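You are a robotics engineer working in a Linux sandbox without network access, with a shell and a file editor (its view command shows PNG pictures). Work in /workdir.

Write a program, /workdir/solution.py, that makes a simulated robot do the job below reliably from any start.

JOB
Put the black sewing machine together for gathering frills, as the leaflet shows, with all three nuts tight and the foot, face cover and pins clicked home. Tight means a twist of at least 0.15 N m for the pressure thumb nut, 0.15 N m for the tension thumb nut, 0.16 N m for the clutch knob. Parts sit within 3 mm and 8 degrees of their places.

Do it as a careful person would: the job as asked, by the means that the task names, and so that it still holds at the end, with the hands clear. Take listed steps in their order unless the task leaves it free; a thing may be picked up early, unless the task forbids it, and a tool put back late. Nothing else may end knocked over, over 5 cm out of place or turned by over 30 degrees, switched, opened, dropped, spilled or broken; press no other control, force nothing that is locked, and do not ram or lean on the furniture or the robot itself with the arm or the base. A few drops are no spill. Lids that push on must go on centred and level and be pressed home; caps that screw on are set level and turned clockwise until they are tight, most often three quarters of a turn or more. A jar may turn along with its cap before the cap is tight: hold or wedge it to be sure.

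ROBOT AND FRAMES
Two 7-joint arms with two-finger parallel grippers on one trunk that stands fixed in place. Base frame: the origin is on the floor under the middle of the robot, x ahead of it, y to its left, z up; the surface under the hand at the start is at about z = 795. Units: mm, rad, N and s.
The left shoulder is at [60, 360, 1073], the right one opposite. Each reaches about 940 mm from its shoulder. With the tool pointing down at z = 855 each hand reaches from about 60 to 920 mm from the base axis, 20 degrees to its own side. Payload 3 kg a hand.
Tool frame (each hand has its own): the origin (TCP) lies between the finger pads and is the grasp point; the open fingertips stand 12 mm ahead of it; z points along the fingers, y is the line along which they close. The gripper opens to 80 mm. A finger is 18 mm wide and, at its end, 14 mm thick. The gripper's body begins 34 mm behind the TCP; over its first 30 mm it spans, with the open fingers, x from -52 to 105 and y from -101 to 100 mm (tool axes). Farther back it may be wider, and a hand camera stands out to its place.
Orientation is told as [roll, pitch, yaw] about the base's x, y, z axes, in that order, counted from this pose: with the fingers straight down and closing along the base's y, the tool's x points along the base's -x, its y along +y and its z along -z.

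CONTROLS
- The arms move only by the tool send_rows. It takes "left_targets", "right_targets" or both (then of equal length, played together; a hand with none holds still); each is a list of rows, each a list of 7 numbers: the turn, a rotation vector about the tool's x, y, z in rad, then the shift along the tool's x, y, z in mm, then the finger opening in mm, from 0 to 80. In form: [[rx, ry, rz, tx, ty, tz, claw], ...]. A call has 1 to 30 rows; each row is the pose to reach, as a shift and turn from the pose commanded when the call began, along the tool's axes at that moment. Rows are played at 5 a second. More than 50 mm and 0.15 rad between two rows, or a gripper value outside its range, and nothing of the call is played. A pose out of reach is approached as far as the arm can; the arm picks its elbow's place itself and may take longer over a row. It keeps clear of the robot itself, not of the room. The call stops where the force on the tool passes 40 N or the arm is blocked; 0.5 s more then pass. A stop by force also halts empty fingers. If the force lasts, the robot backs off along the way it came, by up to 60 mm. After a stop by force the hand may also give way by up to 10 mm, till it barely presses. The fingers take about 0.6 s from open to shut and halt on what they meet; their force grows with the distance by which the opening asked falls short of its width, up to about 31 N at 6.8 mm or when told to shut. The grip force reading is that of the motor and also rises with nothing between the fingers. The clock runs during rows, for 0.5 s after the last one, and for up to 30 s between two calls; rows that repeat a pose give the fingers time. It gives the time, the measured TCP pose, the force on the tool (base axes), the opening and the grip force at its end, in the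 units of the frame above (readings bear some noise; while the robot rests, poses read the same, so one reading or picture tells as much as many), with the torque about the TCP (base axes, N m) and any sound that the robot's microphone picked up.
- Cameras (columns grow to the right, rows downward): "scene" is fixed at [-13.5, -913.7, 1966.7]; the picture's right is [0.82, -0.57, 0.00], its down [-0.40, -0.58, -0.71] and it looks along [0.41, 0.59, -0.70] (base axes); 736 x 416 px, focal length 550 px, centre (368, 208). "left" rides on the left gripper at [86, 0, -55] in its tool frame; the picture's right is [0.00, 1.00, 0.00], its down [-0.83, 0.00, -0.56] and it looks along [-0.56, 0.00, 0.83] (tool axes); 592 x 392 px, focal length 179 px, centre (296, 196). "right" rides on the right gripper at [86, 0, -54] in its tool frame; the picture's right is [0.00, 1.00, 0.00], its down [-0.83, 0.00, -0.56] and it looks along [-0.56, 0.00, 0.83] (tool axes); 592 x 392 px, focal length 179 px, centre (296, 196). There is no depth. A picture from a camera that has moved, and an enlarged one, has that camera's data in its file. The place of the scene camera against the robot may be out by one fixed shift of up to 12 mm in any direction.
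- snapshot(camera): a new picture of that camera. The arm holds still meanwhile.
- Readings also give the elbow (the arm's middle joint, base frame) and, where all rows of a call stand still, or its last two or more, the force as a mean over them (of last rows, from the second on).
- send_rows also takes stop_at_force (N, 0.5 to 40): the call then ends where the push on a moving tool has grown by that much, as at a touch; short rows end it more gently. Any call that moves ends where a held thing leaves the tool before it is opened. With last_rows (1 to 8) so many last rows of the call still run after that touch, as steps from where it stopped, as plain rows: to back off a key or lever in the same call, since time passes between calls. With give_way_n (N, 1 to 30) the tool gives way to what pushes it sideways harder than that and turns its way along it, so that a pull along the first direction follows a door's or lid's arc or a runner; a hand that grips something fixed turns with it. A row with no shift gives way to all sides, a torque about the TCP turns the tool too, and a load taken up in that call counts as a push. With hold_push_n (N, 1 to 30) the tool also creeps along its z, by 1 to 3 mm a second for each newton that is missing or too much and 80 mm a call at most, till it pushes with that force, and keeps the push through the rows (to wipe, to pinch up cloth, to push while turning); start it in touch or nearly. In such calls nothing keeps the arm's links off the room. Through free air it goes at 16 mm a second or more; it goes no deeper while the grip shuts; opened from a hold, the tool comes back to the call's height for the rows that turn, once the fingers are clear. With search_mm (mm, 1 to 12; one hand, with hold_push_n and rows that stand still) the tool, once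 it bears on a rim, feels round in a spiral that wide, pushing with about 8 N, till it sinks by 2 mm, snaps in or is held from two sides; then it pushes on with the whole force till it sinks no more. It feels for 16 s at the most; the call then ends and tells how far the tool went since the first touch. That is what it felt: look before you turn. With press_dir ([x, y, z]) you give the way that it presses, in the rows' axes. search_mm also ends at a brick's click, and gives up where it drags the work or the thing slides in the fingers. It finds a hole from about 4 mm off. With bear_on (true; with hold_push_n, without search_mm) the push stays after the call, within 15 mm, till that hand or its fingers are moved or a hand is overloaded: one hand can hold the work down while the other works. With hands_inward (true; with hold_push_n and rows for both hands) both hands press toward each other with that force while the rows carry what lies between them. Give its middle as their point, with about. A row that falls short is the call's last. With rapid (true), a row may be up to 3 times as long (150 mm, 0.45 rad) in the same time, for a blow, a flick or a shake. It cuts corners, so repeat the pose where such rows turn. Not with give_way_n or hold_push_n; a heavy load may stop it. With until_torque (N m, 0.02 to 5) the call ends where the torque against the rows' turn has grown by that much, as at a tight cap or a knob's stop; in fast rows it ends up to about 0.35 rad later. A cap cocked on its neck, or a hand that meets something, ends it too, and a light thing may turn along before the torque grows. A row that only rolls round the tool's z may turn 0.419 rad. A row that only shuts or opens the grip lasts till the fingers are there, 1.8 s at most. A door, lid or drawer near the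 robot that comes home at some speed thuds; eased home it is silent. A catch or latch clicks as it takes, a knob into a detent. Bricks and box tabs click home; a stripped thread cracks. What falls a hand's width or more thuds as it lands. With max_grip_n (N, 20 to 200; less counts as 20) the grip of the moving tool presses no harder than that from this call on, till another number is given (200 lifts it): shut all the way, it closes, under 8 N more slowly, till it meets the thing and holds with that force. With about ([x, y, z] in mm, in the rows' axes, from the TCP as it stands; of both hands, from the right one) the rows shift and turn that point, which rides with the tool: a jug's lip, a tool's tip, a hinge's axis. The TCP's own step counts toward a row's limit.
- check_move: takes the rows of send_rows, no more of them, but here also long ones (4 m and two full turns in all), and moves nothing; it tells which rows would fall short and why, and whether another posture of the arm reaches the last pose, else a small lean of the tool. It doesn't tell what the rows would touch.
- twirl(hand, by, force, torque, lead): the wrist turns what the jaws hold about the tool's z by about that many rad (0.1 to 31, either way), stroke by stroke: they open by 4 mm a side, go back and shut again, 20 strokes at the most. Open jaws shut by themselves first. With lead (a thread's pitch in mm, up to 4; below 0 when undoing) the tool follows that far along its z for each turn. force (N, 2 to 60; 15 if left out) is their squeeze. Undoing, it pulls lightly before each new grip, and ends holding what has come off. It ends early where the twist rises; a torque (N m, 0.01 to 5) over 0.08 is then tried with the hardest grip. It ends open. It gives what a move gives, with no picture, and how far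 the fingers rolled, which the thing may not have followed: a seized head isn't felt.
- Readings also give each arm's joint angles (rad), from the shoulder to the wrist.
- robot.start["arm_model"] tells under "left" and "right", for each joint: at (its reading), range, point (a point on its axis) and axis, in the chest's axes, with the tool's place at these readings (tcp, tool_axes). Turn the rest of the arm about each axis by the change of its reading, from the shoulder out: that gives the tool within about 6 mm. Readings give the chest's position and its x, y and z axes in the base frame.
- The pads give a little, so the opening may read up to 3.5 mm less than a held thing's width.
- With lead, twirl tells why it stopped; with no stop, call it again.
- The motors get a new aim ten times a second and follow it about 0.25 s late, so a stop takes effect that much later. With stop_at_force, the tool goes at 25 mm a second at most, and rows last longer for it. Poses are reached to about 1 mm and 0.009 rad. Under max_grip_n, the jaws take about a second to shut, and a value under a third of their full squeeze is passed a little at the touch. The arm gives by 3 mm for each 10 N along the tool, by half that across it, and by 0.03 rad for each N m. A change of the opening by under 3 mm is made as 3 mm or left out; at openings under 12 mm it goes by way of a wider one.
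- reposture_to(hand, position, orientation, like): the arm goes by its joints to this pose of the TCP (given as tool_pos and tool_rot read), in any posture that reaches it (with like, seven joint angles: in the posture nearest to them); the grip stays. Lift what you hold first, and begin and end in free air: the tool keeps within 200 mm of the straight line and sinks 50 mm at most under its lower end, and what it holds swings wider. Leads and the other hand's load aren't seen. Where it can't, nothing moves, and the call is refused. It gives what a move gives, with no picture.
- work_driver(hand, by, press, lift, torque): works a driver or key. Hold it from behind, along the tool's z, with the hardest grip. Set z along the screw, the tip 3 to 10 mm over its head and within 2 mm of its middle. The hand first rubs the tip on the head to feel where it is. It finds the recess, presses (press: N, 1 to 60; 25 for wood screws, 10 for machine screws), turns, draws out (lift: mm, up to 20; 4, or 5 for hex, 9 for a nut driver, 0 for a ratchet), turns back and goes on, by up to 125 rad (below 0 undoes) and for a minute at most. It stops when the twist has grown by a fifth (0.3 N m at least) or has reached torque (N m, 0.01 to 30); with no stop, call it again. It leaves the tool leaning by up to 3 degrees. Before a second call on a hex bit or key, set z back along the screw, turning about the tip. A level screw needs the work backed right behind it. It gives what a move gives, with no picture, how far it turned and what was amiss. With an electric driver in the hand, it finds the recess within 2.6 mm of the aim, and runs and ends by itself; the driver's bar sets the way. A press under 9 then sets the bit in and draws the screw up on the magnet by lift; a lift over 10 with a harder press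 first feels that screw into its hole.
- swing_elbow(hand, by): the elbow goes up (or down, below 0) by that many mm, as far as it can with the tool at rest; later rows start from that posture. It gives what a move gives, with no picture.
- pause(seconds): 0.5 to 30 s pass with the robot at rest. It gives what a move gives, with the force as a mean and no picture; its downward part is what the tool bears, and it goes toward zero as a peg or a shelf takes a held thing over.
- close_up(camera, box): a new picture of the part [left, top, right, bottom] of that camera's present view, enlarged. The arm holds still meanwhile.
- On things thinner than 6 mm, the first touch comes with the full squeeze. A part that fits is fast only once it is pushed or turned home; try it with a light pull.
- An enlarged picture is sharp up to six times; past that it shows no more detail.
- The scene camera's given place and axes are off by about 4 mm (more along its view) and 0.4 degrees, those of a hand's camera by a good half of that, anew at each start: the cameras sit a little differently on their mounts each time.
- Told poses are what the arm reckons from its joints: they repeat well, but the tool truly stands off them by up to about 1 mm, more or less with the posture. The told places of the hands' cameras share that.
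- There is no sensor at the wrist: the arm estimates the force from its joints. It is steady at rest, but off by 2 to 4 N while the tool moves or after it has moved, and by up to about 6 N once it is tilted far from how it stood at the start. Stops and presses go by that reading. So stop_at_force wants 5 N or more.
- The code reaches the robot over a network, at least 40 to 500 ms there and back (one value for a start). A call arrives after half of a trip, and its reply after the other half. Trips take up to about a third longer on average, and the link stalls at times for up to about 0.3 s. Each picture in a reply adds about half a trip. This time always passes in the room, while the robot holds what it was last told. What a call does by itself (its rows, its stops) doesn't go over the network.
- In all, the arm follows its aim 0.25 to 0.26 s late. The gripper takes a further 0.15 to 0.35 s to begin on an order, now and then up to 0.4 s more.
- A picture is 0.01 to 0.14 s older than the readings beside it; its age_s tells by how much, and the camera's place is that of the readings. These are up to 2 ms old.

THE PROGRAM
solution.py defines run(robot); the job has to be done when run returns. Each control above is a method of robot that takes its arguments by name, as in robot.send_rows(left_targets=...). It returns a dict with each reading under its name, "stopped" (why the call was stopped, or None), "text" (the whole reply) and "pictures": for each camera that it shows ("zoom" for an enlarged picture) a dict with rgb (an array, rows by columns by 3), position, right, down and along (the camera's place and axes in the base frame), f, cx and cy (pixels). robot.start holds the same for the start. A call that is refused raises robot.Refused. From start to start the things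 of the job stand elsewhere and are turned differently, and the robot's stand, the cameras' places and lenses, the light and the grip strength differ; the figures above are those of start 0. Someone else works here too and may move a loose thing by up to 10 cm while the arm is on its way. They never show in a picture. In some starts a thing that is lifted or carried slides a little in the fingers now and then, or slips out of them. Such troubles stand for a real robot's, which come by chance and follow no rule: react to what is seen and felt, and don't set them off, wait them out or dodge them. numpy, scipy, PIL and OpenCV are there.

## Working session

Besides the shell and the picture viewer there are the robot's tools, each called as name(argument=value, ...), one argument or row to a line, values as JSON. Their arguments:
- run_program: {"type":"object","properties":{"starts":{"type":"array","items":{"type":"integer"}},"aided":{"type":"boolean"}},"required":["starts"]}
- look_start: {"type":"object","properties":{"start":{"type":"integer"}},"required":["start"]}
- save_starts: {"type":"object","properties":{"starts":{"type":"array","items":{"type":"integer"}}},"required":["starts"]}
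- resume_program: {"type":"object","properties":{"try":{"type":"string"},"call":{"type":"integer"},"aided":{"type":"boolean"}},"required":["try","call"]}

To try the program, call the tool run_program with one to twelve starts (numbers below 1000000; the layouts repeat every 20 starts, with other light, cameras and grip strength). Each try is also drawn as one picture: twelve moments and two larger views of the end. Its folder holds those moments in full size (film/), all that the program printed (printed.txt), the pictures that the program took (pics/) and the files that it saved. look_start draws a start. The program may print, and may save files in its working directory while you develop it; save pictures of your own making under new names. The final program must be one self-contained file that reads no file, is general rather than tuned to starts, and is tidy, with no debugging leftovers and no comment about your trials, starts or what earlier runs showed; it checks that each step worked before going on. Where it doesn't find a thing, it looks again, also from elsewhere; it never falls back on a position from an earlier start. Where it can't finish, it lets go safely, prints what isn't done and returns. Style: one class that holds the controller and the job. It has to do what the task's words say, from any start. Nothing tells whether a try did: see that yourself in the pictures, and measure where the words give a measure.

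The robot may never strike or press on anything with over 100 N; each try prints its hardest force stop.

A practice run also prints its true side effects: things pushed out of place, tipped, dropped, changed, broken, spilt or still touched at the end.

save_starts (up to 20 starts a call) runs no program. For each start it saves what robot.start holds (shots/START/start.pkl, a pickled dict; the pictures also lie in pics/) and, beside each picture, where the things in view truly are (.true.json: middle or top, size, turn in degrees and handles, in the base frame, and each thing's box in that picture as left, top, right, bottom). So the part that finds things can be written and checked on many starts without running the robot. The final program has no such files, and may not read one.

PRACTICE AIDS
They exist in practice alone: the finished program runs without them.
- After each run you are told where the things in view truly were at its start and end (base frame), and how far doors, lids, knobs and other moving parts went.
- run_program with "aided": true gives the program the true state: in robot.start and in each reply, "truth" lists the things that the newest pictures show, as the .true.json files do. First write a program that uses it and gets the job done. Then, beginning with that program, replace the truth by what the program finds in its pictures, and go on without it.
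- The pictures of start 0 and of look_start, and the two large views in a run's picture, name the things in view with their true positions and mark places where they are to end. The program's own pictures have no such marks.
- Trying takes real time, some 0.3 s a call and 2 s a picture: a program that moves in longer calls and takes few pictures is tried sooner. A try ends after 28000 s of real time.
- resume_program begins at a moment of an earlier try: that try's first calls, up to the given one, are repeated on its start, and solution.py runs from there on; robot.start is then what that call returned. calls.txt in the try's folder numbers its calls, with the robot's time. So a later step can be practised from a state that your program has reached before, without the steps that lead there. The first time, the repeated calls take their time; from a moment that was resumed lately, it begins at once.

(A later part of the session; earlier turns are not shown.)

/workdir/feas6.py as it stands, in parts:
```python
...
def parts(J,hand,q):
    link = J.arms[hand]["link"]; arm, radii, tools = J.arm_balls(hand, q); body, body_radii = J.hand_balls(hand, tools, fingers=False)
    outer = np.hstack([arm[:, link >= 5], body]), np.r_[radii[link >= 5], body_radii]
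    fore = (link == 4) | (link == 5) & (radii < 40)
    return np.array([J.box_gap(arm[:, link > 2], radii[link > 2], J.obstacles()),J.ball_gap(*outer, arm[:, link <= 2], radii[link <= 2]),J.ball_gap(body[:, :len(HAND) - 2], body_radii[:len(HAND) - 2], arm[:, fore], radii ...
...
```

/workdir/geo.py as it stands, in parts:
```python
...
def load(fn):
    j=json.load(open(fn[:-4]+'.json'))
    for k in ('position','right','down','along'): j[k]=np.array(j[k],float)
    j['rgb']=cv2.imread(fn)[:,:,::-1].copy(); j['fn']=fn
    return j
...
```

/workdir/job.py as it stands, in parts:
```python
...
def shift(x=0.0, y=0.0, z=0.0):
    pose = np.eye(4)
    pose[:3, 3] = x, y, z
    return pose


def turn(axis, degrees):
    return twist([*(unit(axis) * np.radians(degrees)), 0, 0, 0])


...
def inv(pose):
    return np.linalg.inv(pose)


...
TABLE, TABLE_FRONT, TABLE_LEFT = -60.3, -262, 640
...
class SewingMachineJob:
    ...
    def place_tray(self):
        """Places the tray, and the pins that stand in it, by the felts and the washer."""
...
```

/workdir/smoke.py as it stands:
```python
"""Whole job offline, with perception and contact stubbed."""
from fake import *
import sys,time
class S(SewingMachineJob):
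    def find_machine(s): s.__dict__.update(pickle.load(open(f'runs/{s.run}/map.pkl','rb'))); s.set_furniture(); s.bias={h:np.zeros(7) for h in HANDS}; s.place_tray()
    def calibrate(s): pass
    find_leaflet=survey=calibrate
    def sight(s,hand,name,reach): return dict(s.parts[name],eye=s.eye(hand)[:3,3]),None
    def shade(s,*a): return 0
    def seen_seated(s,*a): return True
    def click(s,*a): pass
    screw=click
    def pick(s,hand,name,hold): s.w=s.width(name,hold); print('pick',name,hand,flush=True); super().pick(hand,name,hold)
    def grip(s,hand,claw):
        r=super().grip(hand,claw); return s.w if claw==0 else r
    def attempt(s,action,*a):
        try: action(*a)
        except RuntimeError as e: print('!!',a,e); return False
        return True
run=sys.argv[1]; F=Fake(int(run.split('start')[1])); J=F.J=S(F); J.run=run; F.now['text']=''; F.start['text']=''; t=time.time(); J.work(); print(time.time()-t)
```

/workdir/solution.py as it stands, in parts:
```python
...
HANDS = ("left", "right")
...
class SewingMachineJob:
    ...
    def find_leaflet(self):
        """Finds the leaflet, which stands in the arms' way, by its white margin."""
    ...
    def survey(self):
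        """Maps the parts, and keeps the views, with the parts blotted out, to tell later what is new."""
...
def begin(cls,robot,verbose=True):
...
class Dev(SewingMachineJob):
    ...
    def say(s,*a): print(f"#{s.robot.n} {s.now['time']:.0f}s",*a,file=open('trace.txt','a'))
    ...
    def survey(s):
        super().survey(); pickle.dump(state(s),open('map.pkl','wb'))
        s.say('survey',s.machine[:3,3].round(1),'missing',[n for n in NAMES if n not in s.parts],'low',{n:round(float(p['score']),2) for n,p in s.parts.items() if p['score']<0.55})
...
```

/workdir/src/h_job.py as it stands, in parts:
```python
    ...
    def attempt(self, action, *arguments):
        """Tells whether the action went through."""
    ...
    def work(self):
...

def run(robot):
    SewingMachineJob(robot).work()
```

```bash
cd /workdir; for r in runs/034_* runs/033_*; do echo $r $(grep -h survey $r/trace.txt | cut -c1-80); done; cat harness.py
```

```text
runs/034_start274 #82 129s survey [488.8 20.5 800.4] missing [] low {}
runs/034_start275 #84 126s survey [439.2 70.9 800.3] missing [] low {}
runs/034_start276 #87 170s survey [640.4 70.4 800.1] missing [] low {}
runs/034_start277 #81 141s survey [589.6 219.3 800.4] missing [] low {}
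runs/034_start278 #83 132s survey [638.8 -29.5 800.2] missing [] low {}
runs/034_start279 #86 141s survey [639.7 71. 800.5] missing [] low {}
runs/034_start280 #79 124s survey [539.7 70. 800.3] missing [] low {}
runs/034_start281 #85 168s survey [490.2 121.3 799.9] missing [] low {}
runs/034_start282 #83 150s survey [539.5 170.2 800.4] missing [] low {}
runs/034_start283 #82 145s survey [640.7 -79. 799.9] missing [] low {}
runs/034_start284 #86 131s survey [641.6 -27. 798.8] missing [] low {'wheel': 0.55}
runs/034_start285 #83 150s survey [589.3 -79.6 799.9] missing [] low {}
runs/033_start270 #86 163s survey [440.5 71.6 800.1] missing [] low {}
runs/033_start271 #89 178s survey [540.3 270.9 800.1] missing [] low {}
runs/033_start272 #84 153s survey [439.1 -29.5 800. ] missing [] low {}
runs/033_start273 #84 143s survey [490.2 120.3 800.3] missing [] low {}
"""Practice harness: logs calls, keeps checkpoints."""
import pickle, json, os, time, numpy as np
np.set_printoptions(precision=2,suppress=True,linewidth=190)
class Proxy:
    def __init__(s,robot,n=0,verbose=True):
        s._r=robot; s.n=n; s.start=robot.start; s.Refused=robot.Refused; s.job=None; s.verbose=verbose; s.truth=None
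    def __getattr__(s,name):
        f=getattr(s._r,name)
        def g(**kw):
            try: r=f(**kw)
            except s.Refused as e:
                print('   REFUSED',name,str(e)[:30],kw.get('hand'),np.round(kw.get('like',0),2),np.round(s.job.joints(kw.get('hand','left')),2),file=open('trace.txt','a')); raise
            s.n+=1; s.truth=r.get('truth')
            if 'left_tool_pos' in r: pickle.dump((s.n,name,kw,{k:v for k,v in r.items() if k not in('pictures','truth','arm_model')}),open('log.pkl','ab'))
            if s.verbose and 'left_tool_pos' in r and name not in('snapshot','close_up') and (s.verbose>1 or r['stopped'] or 'heard' in r or 'out of reach' in r['text'] or name!='reposture_to' and (len(kw)>1 or 'mean force' in r['text'])):
                hs=[kw['hand']] if 'hand' in kw else [h for h in('left','right') if h+'_targets' in kw]
                for h in hs:
                    p=np.array(r[h+'_tool_pos'])
                    if s.job is not None and s.job.machine is not None: p=np.linalg.inv(s.job.machine)[:3]@np.r_[p,1]
                    o={k:(np.round(v,2).tolist() if k!='hand' else v) for k,v in kw.items() if k not in('left_targets','right_targets','hand','position','orientation','like')}
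                    dq=f" dq={np.abs(np.array(kw['like'])-r[h+'_joint angles']).max():.2f}" if 'like' in kw else ''
                    print(f"  #{s.n} {r['time']} {name[:6]} {h[0]} p={p.round(1).tolist()} F={r[h+'_ft_force']} M={np.linalg.norm(r[h+'_moment']):.2f} o={r[h+'_opening']}/{r[h+'_gripper_force']}{dq}",'STOP' if r['stopped'] else '',*o.values(), ('q='+str(np.round(r[h+'_joint angles'],2).tolist())) if s.verbose>1 else '')
                for l in r['text'].split('\n'):
                    if l and 'changed by as much' not in l and not l.startswith(('time','left_','right_','chest','left joints','right joints','stops so far','hardest press')): print('      >>',l.replace('the commanded pose now lies on the row\'s line, as far along as the tool got','').replace('the force on the tool changed by as much as was asked','force'))
            return r
        return g
def checkpoint(J,tag):
    d={k:v for k,v in J.__dict__.items() if k not in('robot',)}
    d['now']={k:v for k,v in d['now'].items() if k!='pictures'}
    pickle.dump((J.robot.n,d),open(f'state_{tag}.pkl','wb')); print(f'== CHECKPOINT {tag} call {J.robot.n}')
def begin(cls,robot,verbose=True):
    if robot.start.get('time',1)<0.01:
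        P=Proxy(robot,0,verbose); J=cls(P); J.resumed_=None
    else:
        import glob
        best=None
        for f in sorted(glob.glob('/workdir/runs/*/state_*.pkl'))[::-1]:
            try: n_,d_=pickle.load(open(f,'rb'))
            except Exception: continue
            dt=robot.start['time']-d_['now']['time']
            dq=max(np.abs(np.array(robot.start[h+'_joint angles'])-d_['now'][h+'_joint angles']).max() for h in('left','right'))
            e=dq*100+abs(dt)
            if best is None or e<best[0]-1e-9: best=(e,f,n_,d_)
            if e<0.1: break
        _,fn,n,d=best; print('resumed',fn,best[0])
        J=cls.__new__(cls); J.__dict__.update(d); P=J.robot=Proxy(robot,n,verbose); J.resumed_=fn.split('state_')[1][:-4]
        if 'left_tool_pos' in robot.start: J.now=robot.start
    P.job=J
    return J
```

```bash
cd /workdir; python3 - <<'E'
s=open('drop2.py').read()
a=s.index('def run(robot):')
s=s[:a]+'''def run(robot):
    J=begin(Dev,robot,0); J.find_machine()
    if not any(np.linalg.norm(J.machine[:2,3]-p)<22 for p in [(539,-130),(440,-30),(540,270),(640,-79),(539,171)]):
        J.find_machine=lambda:None; return J.work()
    J.__class__=Drop; J.rng=rng=np.random.default_rng(int(robot.start['right_tool_pos'][0]*10+robot.start['left_tool_pos'][1]*100))
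    J.calibrate(); J.find_leaflet(); J.survey(); t0=time.time()
    names=list(rng.permutation(['pin 1','pin 2','long_spring','reel 1','pressure_nut','short_spring','tension_nut','knob','felt 1','wheel','washer','bobbin','disc 1','case','foot']))
    for name in map(str,names):
        if time.time()-t0>2000: break
        J.doing=name; t1=time.time()
        try:
            J.ok=False; J.armed=True
            for _ in range(20):
                if not J.ok or J.held: J.attempt(J.advance,name)
                if time.time()-t1>400: break
            J.say('== RESULT',name,J.ok,round(time.time()-t1))
            if not J.ok and name not in J.done: J.done.append(name)
        except Hopeless as e:
            J.say('== RESULT',name,'LOST'); J.done.append(name)
    for h in HANDS: J.attempt(J.clear_hand,h)
'''
open('drop3.py','w').write(s)
E
sh mkdev.sh; cat drop3.py >> solution.py; python3 -c "import ast;ast.parse(open('solution.py').read())"; cat src/h_job.py; time python3 smoke.py 034_start284 2>&1 | tail -8
```

```text
    # ---------------------------------------------------------------- the job

    def search(self, name):
        """Looks for a lost part: among what is new, on its seat, a pin in its cup, then everywhere."""
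        last = self.last_seen.get(name)
        self.look_round(name)
        if name in self.parts and self.parts[name]["score"] > 0.55:
            return
        if last is not None and self.over_seat(name, last):
            self.resume(name)
        elif name not in self.parts and (self.taken.get(name) or {}).get("kind") == "pin":
            self.parts[name], self.taken[name] = self.taken[name], None
        elif name not in self.parts:
            self.search_everywhere(name, last)

    def search_everywhere(self, name, last):
        places = [apply(self.machine, (x, y, TABLE)) for _, x, y in SECOND_SURVEY + SURVEY]
        if last is not None:
            last = np.r_[last[:2, 3], places[0][2]]
            places = [last] + sorted(places, key=lambda place: np.linalg.norm(place - last))
        for height, slant, scatter in ((430, 0, 0), (300, 150, 60)):
            for k, place in enumerate(places + self.random.normal(0, (scatter, scatter, 0), (len(places), 3))):
                self.look_over(HANDS[bool(place[1] < 40)], place, height, slant, name)
                self.place_tray()
                if name in self.parts and self.parts[name]["score"] > 0.6 - 0.04 * k:
                    return
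        raise Hopeless(f"the {name} was not found")

    def advance(self, name):
        """Does the next thing that the part needs."""
        if self.held:
            holder = next(iter(self.held))
            self.put_down(holder, self.parking_spot(holder))
        elif name not in self.parts:
            self.search(name)
        else:
            if self.rolls(name) and (NAMES[name] == "pin" or not self.on_bed(self.parts[name]["pose"])):
                self.inspect(name)
            self.take_on(name)

    def take_on(self, name):
        """Takes the part to its seat, or else nearer to being taken there."""
        plan = self.plan(name)
        if not plan and (neighbour := self.blocker(name)) and self.make_room(neighbour):
            return
        if plan := plan or self.rolls(name) and self.plan_askew(name):
            hand, hold, spot = plan
            self.pick(hand, name, hold)
            if spot:
                self.put_down(hand, spot)
            else:
                self.fit(hand, self.approach(hand, name, hold))
        elif self.parts[name]["score"] > 0.6 and (way := self.way_into_the_open(name)):
            self.drag(*way)
        else:
            self.refuted.append(self.parts[name])
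            self.lose(name)
            raise RuntimeError("no arm can take it to its seat")

    def make_room(self, name):
        """Moves a part that would be in the way, or hard to get at, to a better place; tells whether it could."""
        with self.supposing(**dict.fromkeys(self.loose())):
            takers = self.takers(name)
        self.shunned.append(self.parts[name]["pose"][:3, 3])
        relay = self.plan_relay(name, NAMES[name], takers, self.givers(name))
        if relay:
            self.pick(relay[0], name, relay[1])
            self.put_down(relay[0], relay[2])
        return bool(relay)

    def bring_out(self, name):
        """Gets a part out of its troublesome place while the machine is still bare."""
        if not self.make_room(name) and (way := self.way_into_the_open(name)):
            self.drag(*way)

    def attempt(self, action, *arguments):
        """Tells whether the action went through."""
        try:
            action(*arguments)
        except (RuntimeError, ValueError, LookupError, self.robot.Refused) as trouble:
            print(*arguments, "-", trouble)
            return False
        return True

    def assemble(self):
        for action in (self.find_machine, self.calibrate, self.find_leaflet, self.survey):
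            if not any(self.attempt(action) for _ in range(3)):
                raise Hopeless("the machine and its parts could not be surveyed")
        for name in [name for name in STEPS if name in self.parts]:
            for _ in range(3):
                if self.held or name not in self.parts:
                    self.attempt(self.advance, name)
                if self.held or name not in self.parts or not self.troublesome(name):
                    break
                self.attempt(self.bring_out, name)
        for name in STEPS:
            for _ in range(40):
                if name not in self.done:
                    self.attempt(self.advance, name)
            if name not in self.done:
                raise Hopeless(f"the {name} could not be fitted")

    def clear_hand(self, hand):
        """Puts down what the hand holds, or lets go of it where it is stuck, and takes the arm away."""
        for _ in range(3):
            if hand in self.held:
                self.attempt(self.advance, self.held[hand][0])
        if hand in self.held:
            self.release(hand, None, -self.tool(hand)[:3, 2])
        self.withdraw(hand)
        self.park(hand)

    def work(self):
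        try:
            self.assemble()
        except Hopeless as failure:
            print("Giving up:", failure)
        for hand in sorted(HANDS, key=lambda hand: hand not in self.held):
            any(self.attempt(self.clear_hand, hand) for _ in range(3))
        left = [name for name in STEPS if name not in self.done]
        print("Not done: " + ", ".join(left) if left else "The machine is put together.")


def run(robot):
    SewingMachineJob(robot).work()
pick pin 2 left
pick felt 1 left
pick felt 2 left
pick reel 1 right
pick reel 2 right
pick reel 2 right
The machine is put together.
100.02170062065125
real	1m40.777s
user	1m30.740s
sys	0m1.078s
```

```bash
cd /workdir; cp -r src src_035; mkdir -p bg; cp job.py fake.py smoke.py bg/; ln -sfn /workdir/runs bg/runs; ln -sfn /workdir/shots bg/shots; head -20 fake.py; ls runs/*/map.pkl | tail -40 | tr '\n' ' '
```

```text
"""A kinematic stand-in for the robot, to try the planner offline."""
from job import *
import pickle,copy
class Fake:
    class Refused(Exception): pass
    def __init__(s,k):
        s.start=pickle.load(open(f'/workdir/shots/{k%20}/start.pkl','rb')); s.now=dict(s.start); s.J=SewingMachineJob(s); s.calls=0
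    def set(s,h,q,dt):
        P=s.J.links(h,q)[0,7]@s.J.arms[h]['tool']; s.calls+=1
        s.now=dict(s.now); s.now.update({h+'_joint angles':list(q),h+'_tool_pos':list(P[:3,3]),h+'_tool_rot':roll_pitch_yaw(P@DOWN),'time':round(s.now['time']+dt,1),'stopped':None}); s.J.now=s.now; return s.now
    def reposture_to(s,hand,position,orientation,like): return s.set(hand,np.array(like),1+np.abs(np.array(like)-s.J.joints(hand)).max()*1.3)
    def send_rows(s,**k):
        h='left' if 'left_targets' in k else 'right'; P=s.J.tool(h); q=s.J.joints(h)
        for r in k[h+'_targets']: q=s.J.solve(h,P@twist(r[:6]),q,4)[0][0]
        s.now=dict(s.now); s.now[h+'_opening']=r[6]
        return s.set(h,q,0.8+0.2*len(k[h+'_targets']))
    def close_up(s,camera,box):
        p=dict(s.start['pictures'][camera]); C=s.J.tool(camera)@s.J.lens[camera]
        p.update(position=C[:3,3],right=C[:3,0],down=C[:3,1],along=C[:3,2]); return dict(pictures=dict(zoom=p))
runs/029_start252/map.pkl runs/029_start256/map.pkl runs/030_start231/map.pkl runs/030_start241/map.pkl runs/030_start243/map.pkl runs/030_start247/map.pkl runs/030_start252/map.pkl runs/030_start256/map.pkl runs/031_start230/map.pkl runs/031_start231/map.pkl runs/031_start241/map.pkl runs/031_start247/map.pkl runs/031_start252/map.pkl runs/031_start256/map.pkl runs/032_start260/map.pkl runs/032_start261/map.pkl runs/032_start262/map.pkl runs/032_start263/map.pkl runs/032_start264/map.pkl runs/032_start265/map.pkl runs/032_start266/map.pkl runs/032_start267/map.pkl runs/032_start268/map.pkl runs/032_start269/map.pkl runs/033_start270/map.pkl runs/033_start271/map.pkl runs/033_start272/map.pkl runs/033_start273/map.pkl runs/034_start274/map.pkl runs/034_start275/map.pkl runs/034_start276/map.pkl runs/034_start277/map.pkl runs/034_start278/map.pkl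 runs/034_start279/map.pkl runs/034_start280/map.pkl runs/034_start281/map.pkl runs/034_start282/map.pkl runs/034_start283/map.pkl runs/034_start284/map.pkl runs/034_start285/map.pkl 
```

```bash
cd /workdir; cat src/b_const.py src/b_steps.py; python3 - <<'E'
import pickle,numpy as np
from job import *
np.set_printoptions(precision=1,suppress=True)
for r in ['034_start284','034_start279']:
    d=pickle.load(open(f'runs/{r}/map.pkl','rb'))
    for n,p in d['parts'].items(): print(n,p['kind'],(inv(d['machine'])@p['pose'])[:3,3],list(p)[:0])
    print(type(d['fixed']), d['fixed'] if not isinstance(d['fixed'],dict) else list(d['fixed']))
E
```

```text
# The hand as balls (x, y, z, radius) in the tool's frame; FINGER's y counts from the pad's face.
HAND = np.array([(0, y, z, 19) for y in np.linspace(-83, 83, 9) for z in (-52, -70, -86)]
                + [(-40, y, z, 14) for y in (-7, 7) for z in (-54, -70)]
                + [(x, y, z, 15) for x, z in ((93.4, -63.9), (86.6, -68.1)) for y in (-14, 0, 14)]
                + [(55, 0, -85, 13), (0, -92, -105, 17),
                   (0, -65, -120, 13), (0, 70, -130, 25), (0, 0, -135, 46), (0, 0, -170, 46)], float)
FINGER = np.array([(x, 7.3, z, 7.3) for x in (-3, 3) for z in (4.7, -2)]
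                  + [(0, 14, -14, 9), (0, 18, -27, 10)], float)

# Obstacles in the machine's frame, as spans of x, y and z.
TABLE, TABLE_FRONT, TABLE_LEFT = -60.3, -262, 640
BED = [((-102, 102), (-193, 193), (TABLE, -5)), ((-90, 90), (-181, 181), (-5, 0))]
MACHINE = [((-23, 23), (50, 98), (68, 197)), ((-10, 15), (70, 84), (10, 70)),
           ((-31, -23), (58, 86), (104, 132)), ((-65, -23), (68, 77), (113, 122)),
           ((-13, 13), (61, 87), (190, 204)), ((-5, 5), (69, 79), (190, 238)),
           ((-33, 33), (-165, 60), (122, 183)), ((-16, 16), (-100, 0), (183, 196)),
           ((-40, 40), (-180, -85), (0, 130)), ((-57, -30), (-140, -115), (60, 140)),
           ((-17, 17), (-186, -160), (130, 164)), ((-8, 8), (-233, -160), (139, 155))]
ROOM = [((TABLE_FRONT, 470), (-2000, 662), (-200, TABLE)), ((462, 700), (-2000, 2000), (-800, 2000)),
        ((-2000, 700), (660, 900), (-800, 2000)), ((335, 440), (410, 585), (TABLE, 170)),
        ((180, 470), (-2000, -780), (TABLE, 130))]
# The robot's own platform, mast and head, in the base frame.
STAND = [((-210, 180), (-470, 470), (600, 740)), ((-195, -120), (-38, 38), (740, 1600)),
         ((-215, -15), (-90, 90), (1430, 1650))]

# The gilt diamonds along the bed's front and back edges.
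BED_HEIGHT = 800.0
DIAMONDS = np.array([(x, 161.0 - 16.13 * k, 0.0) for x in (-71.5, 71.5) for k in range(15)])

PARK = np.array([0, -0.9, 0, 2.2, 0, 1.8, 0])
USUAL = np.array([0, 0, 0, 2.1, 0, 1.0, -0.8])
# Where each camera stands for the survey of the table, in the machine's frame; then spare places.
SURVEY = [("right", -140, -160), ("right", -60, -450), ("right", 170, -200), ("left", -140, 90), ("left", -110, 400),
          ("left", 170, 390), ("left", 190, 90)]
SECOND_SURVEY = [("left", -210, 260), ("left", 30, 520), ("left", 290, 250), ("left", 270, -40), ("right", -210, -40),
                 ("right", -200, -340), ("right", 30, -290), ("right", -170, -560), ("right", 30, -580)]
LEAFLET_SLOPE = turn(Y, 29)

# The leaflet's steps. seat: the part's pose in the machine, which it enters along its own -z.
# rolls: how it may be turned there. grasps, width: how it is held. meets: how far before its seat
# it comes to the hole or stud. ends: how far before its seat it is let go, pressed or screwed.
# play: by how much it may stop short of that. plainness: how well it shows once it is seated.
FRONT, LEFT, RIGHT = turn(Y, -90), turn(X, -90) @ turn(Z, 90), turn(X, 90) @ turn(Z, 90)
ALL_ROUND = range(0, 360, 30)
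TENSION_STUD, PRESSURE_STUD, SHAFT = shift(0, 72.3, 117.7) @ FRONT, shift(0, 74, 0), shift(0, 0, 147.2) @ RIGHT
SOCKETS = shift(0, -17, 0), shift(0, -83.5, 0)
STEPS = {
    "case": dict(seat=shift(0, 138, -19.8), rolls=(-135,), grasps=[grasp(7, 20)], width=30, meets=7, play=4.5),
    "bobbin": dict(seat=shift(0, 138, -18.3), rolls=(-100, -90), grasps=[grasp(8, 15)], width=19, meets=9.5, play=6),
    "plate": dict(seat=shift(0, 138.3, -4.3), rolls=(-90,), grasps=[grasp(7.5, 15)], width=7, meets=4.3, play=1.3,
                  plainness=0.6),
    "foot": dict(seat=shift(1.2, 78.3, 2.8), rolls=(0,), width=13.5, meets=10, ends=5, play=1.5, click=True,
                 grasps=[shift(-12, 0, 22) @ turn(Y, -lean) @ DOWN for lean in (60, 58)]),
    "cover": dict(seat=shift(0, 93, 133) @ LEFT, rolls=(0, 180), width=17.5, meets=8, play=6, click=True,
                  grasps=[turn(Z, angle) @ grasp(8) for angle in range(0, 180, 30)]),
    "disc 1": dict(seat=TENSION_STUD @ shift(z=30.5), grasps=[grasp(-0.5)], width=25.5, meets=34),
    "disc 2": dict(seat=TENSION_STUD @ shift(z=34.5), grasps=[grasp(-0.5)], width=25.5, meets=30),
    "short_spring": dict(seat=TENSION_STUD @ shift(z=38.5), grasps=[grasp(2)], width=15.5, meets=26),
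    "tension_nut": dict(seat=TENSION_STUD @ shift(z=50.5), grasps=[grasp(3)], width=25.7, meets=14, ends=6.5,
                        play=4, screw=True),
    "long_spring": dict(seat=PRESSURE_STUD @ shift(z=203), grasps=[grasp(6)], width=13, meets=34),
    "pressure_nut": dict(seat=PRESSURE_STUD @ shift(z=222), grasps=[grasp(4)], width=23.5, meets=15, ends=7,
                         play=4, screw=True),
    "wheel": dict(seat=SHAFT @ shift(z=185), grasps=[grasp(18.5)], width=33, meets=28),
    "washer": dict(seat=SHAFT @ shift(z=213), grasps=[grasp(0.5)], width=30.5, meets=19),
    "knob": dict(seat=SHAFT @ shift(z=217), grasps=[grasp(3)], width=41.5, meets=15, ends=8.4, play=3.5, screw=True),
    "pin 1": dict(seat=SOCKETS[0] @ shift(z=175.4), grasps=[grasp(53.6)], width=5.2, meets=12, play=9, click=True),
    "pin 2": dict(seat=SOCKETS[1] @ shift(z=175.4), grasps=[grasp(53.6)], width=5.2, meets=12, play=9, click=True),
    "felt 1": dict(seat=SOCKETS[0] @ shift(z=195), grasps=[grasp(-0.5)], width=28, meets=48, ends=13, drop=True),
    "felt 2": dict(seat=SOCKETS[1] @ shift(z=195), grasps=[grasp(-0.5)], width=28, meets=48, ends=13, drop=True),
    "reel 1": dict(seat=SOCKETS[0] @ shift(z=199), grasps=[grasp(24)], width=30.5, meets=44),
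    "reel 2": dict(seat=SOCKETS[1] @ shift(z=199), grasps=[grasp(24)], width=30.5, meets=44)}
HOVER = 80
LYING_LEANS = 30, 18, 0, -20, -42, -52
# Where the foot can be stood on the bed to be taken anew from the front.
BED_SPOTS = [shift(-76, y, 0) @ turn(Z, yaw) for y, yaw in
             ((172, -10), (160, -25), (165, 10), (140, 0), (120, 0), (40, 0), (20, -15), (0, 15), (-20, -15), (-35, 0))]
# Where no part is put down: before the needle and under the hand wheel.
WORKING_ROOM = [((-200, -100), (50, 105), (TABLE, 0)), ((-70, 70), (-240, -190), (TABLE, 0))]
knob knob [-119.6 -313.2  -60.3] []
tension_nut tension_nut [-141.4   -0.3  -60.3] []
short_spring short_spring [-120.4   59.1  -60.3] []
long_spring long_spring [-215.2  -89.1  -60.3] []
wheel wheel [   2.3 -400.1  -60.3] []
foot foot [-174.7   63.4  -60.3] []
reel 1 reel [ -72.5 -540.6  -60.3] []
reel 2 reel [  50.4 -250.8  -60.3] []
plate plate [-60.4 311.7 -60.3] []
bobbin bobbin [-148.3  152.5  -60.3] []
case case [-184.1  205.3  -60.3] []
cover cover [-63.7 417.6 -60.3] []
disc 1 disc [121.8 349.5 -44.1] []
disc 2 disc [147.8 397.7 -44.1] []
washer washer [ 96.2 301.  -44.1] []
pressure_nut pressure_nut [150.4 118.4 -60.3] []
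felt 1 felt [201.3 369.8 -44.1] []
felt 2 felt [175.3 321.6 -44.1] []
pin 1 pin [153.9 281.9 -58.7] []
pin 2 pin [136.8 250.2 -58.7] []
<class 'dict'> ['stand', 'leaflet', 'bed', 'machine', 'room', 'tray', 'cups']
wheel wheel [ -79.2 -363.   -60.3] []
reel 1 reel [-138.1 -154.3  -60.3] []
knob knob [-162.6  -79.6  -60.3] []
tension_nut tension_nut [-135.9   46.8  -60.3] []
foot foot [-202.8   45.6  -60.3] []
short_spring short_spring [-160.   106.4  -60.3] []
reel 2 reel [195.4 -49.6 -60.3] []
pressure_nut pressure_nut [ 163.7 -242.8  -60.3] []
plate plate [-188.9  219.1  -60.3] []
long_spring long_spring [-134.6  327.6  -60.3] []
disc 1 disc [ 24.8 351.1 -44.1] []
washer washer [ 32.1 296.7 -44.1] []
cover cover [-160.4  438.   -60.3] []
disc 2 disc [ 17.9 406.2 -44.1] []
felt 1 felt [ 84.1 359.4 -44.1] []
felt 2 felt [ 77.3 413.8 -44.1] []
case case [243.9 330.9 -60.3] []
bobbin bobbin [-55.  349.2 -60.3] []
pin 1 pin [ 89.7 314.6 -58.7] []
pin 2 pin [ 94.2 278.9 -58.7] []
<class 'dict'> ['stand', 'leaflet', 'bed', 'machine', 'room', 'tray', 'cups']
```

```bash
cd /workdir/bg; python3 - <<'E'
s=open('smoke.py').read()
s=s.replace("s.place_tray()\n","s.place_tray(); s.shuffle()\n",1)
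s=s.replace("    def calibrate(s): pass\n",'''    def calibrate(s): pass
    def shuffle(s):
        rng=np.random.default_rng(s.seed); M=s.machine
        ns=[n for n,p in s.parts.items() if abs((inv(M)@p['pose'])[2,3]-TABLE)<1 and n!='wheel']
        at=[s.parts[n]['pose'][:3,3].copy() for n in ns]
        for n,k in zip(ns,rng.permutation(len(ns))):
            P=turn(Z,rng.uniform(0,360))@s.parts[n]['pose']; P[:3,3]=at[k]; s.parts[n]['pose']=P
    def drag(s,hand,touch,name,vector):
        print('drag',name,flush=True); s.parts[name]['pose']=shift(*vector)@s.parts[name]['pose']
''')
s=s.replace("J.run=run;","J.run=run; J.seed=int(sys.argv[2]);")
s=s.replace("print('pick',name,hand,flush=True); ","")
open('smoke2.py','w').write(s)
E
cat > go.sh <<'E'
for seed in 1 2; do for r in 033_start270 033_start271 033_start272 033_start273 034_start274 034_start275 034_start276 034_start277 034_start278 034_start279 034_start280 034_start281 034_start282 034_start283 034_start284 034_start285 032_start266 032_start267 032_start268 032_start269; do echo "== $r $seed"; timeout 600 python3 smoke2.py $r $seed 2>&1 | tail -12; done; done
E
OMP_NUM_THREADS=1 OPENBLAS_NUM_THREADS=1 nohup nice -n 19 sh go.sh > out.txt 2>&1 &
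sleep 20; cat out.txt
```

```text
== 033_start270 1
```

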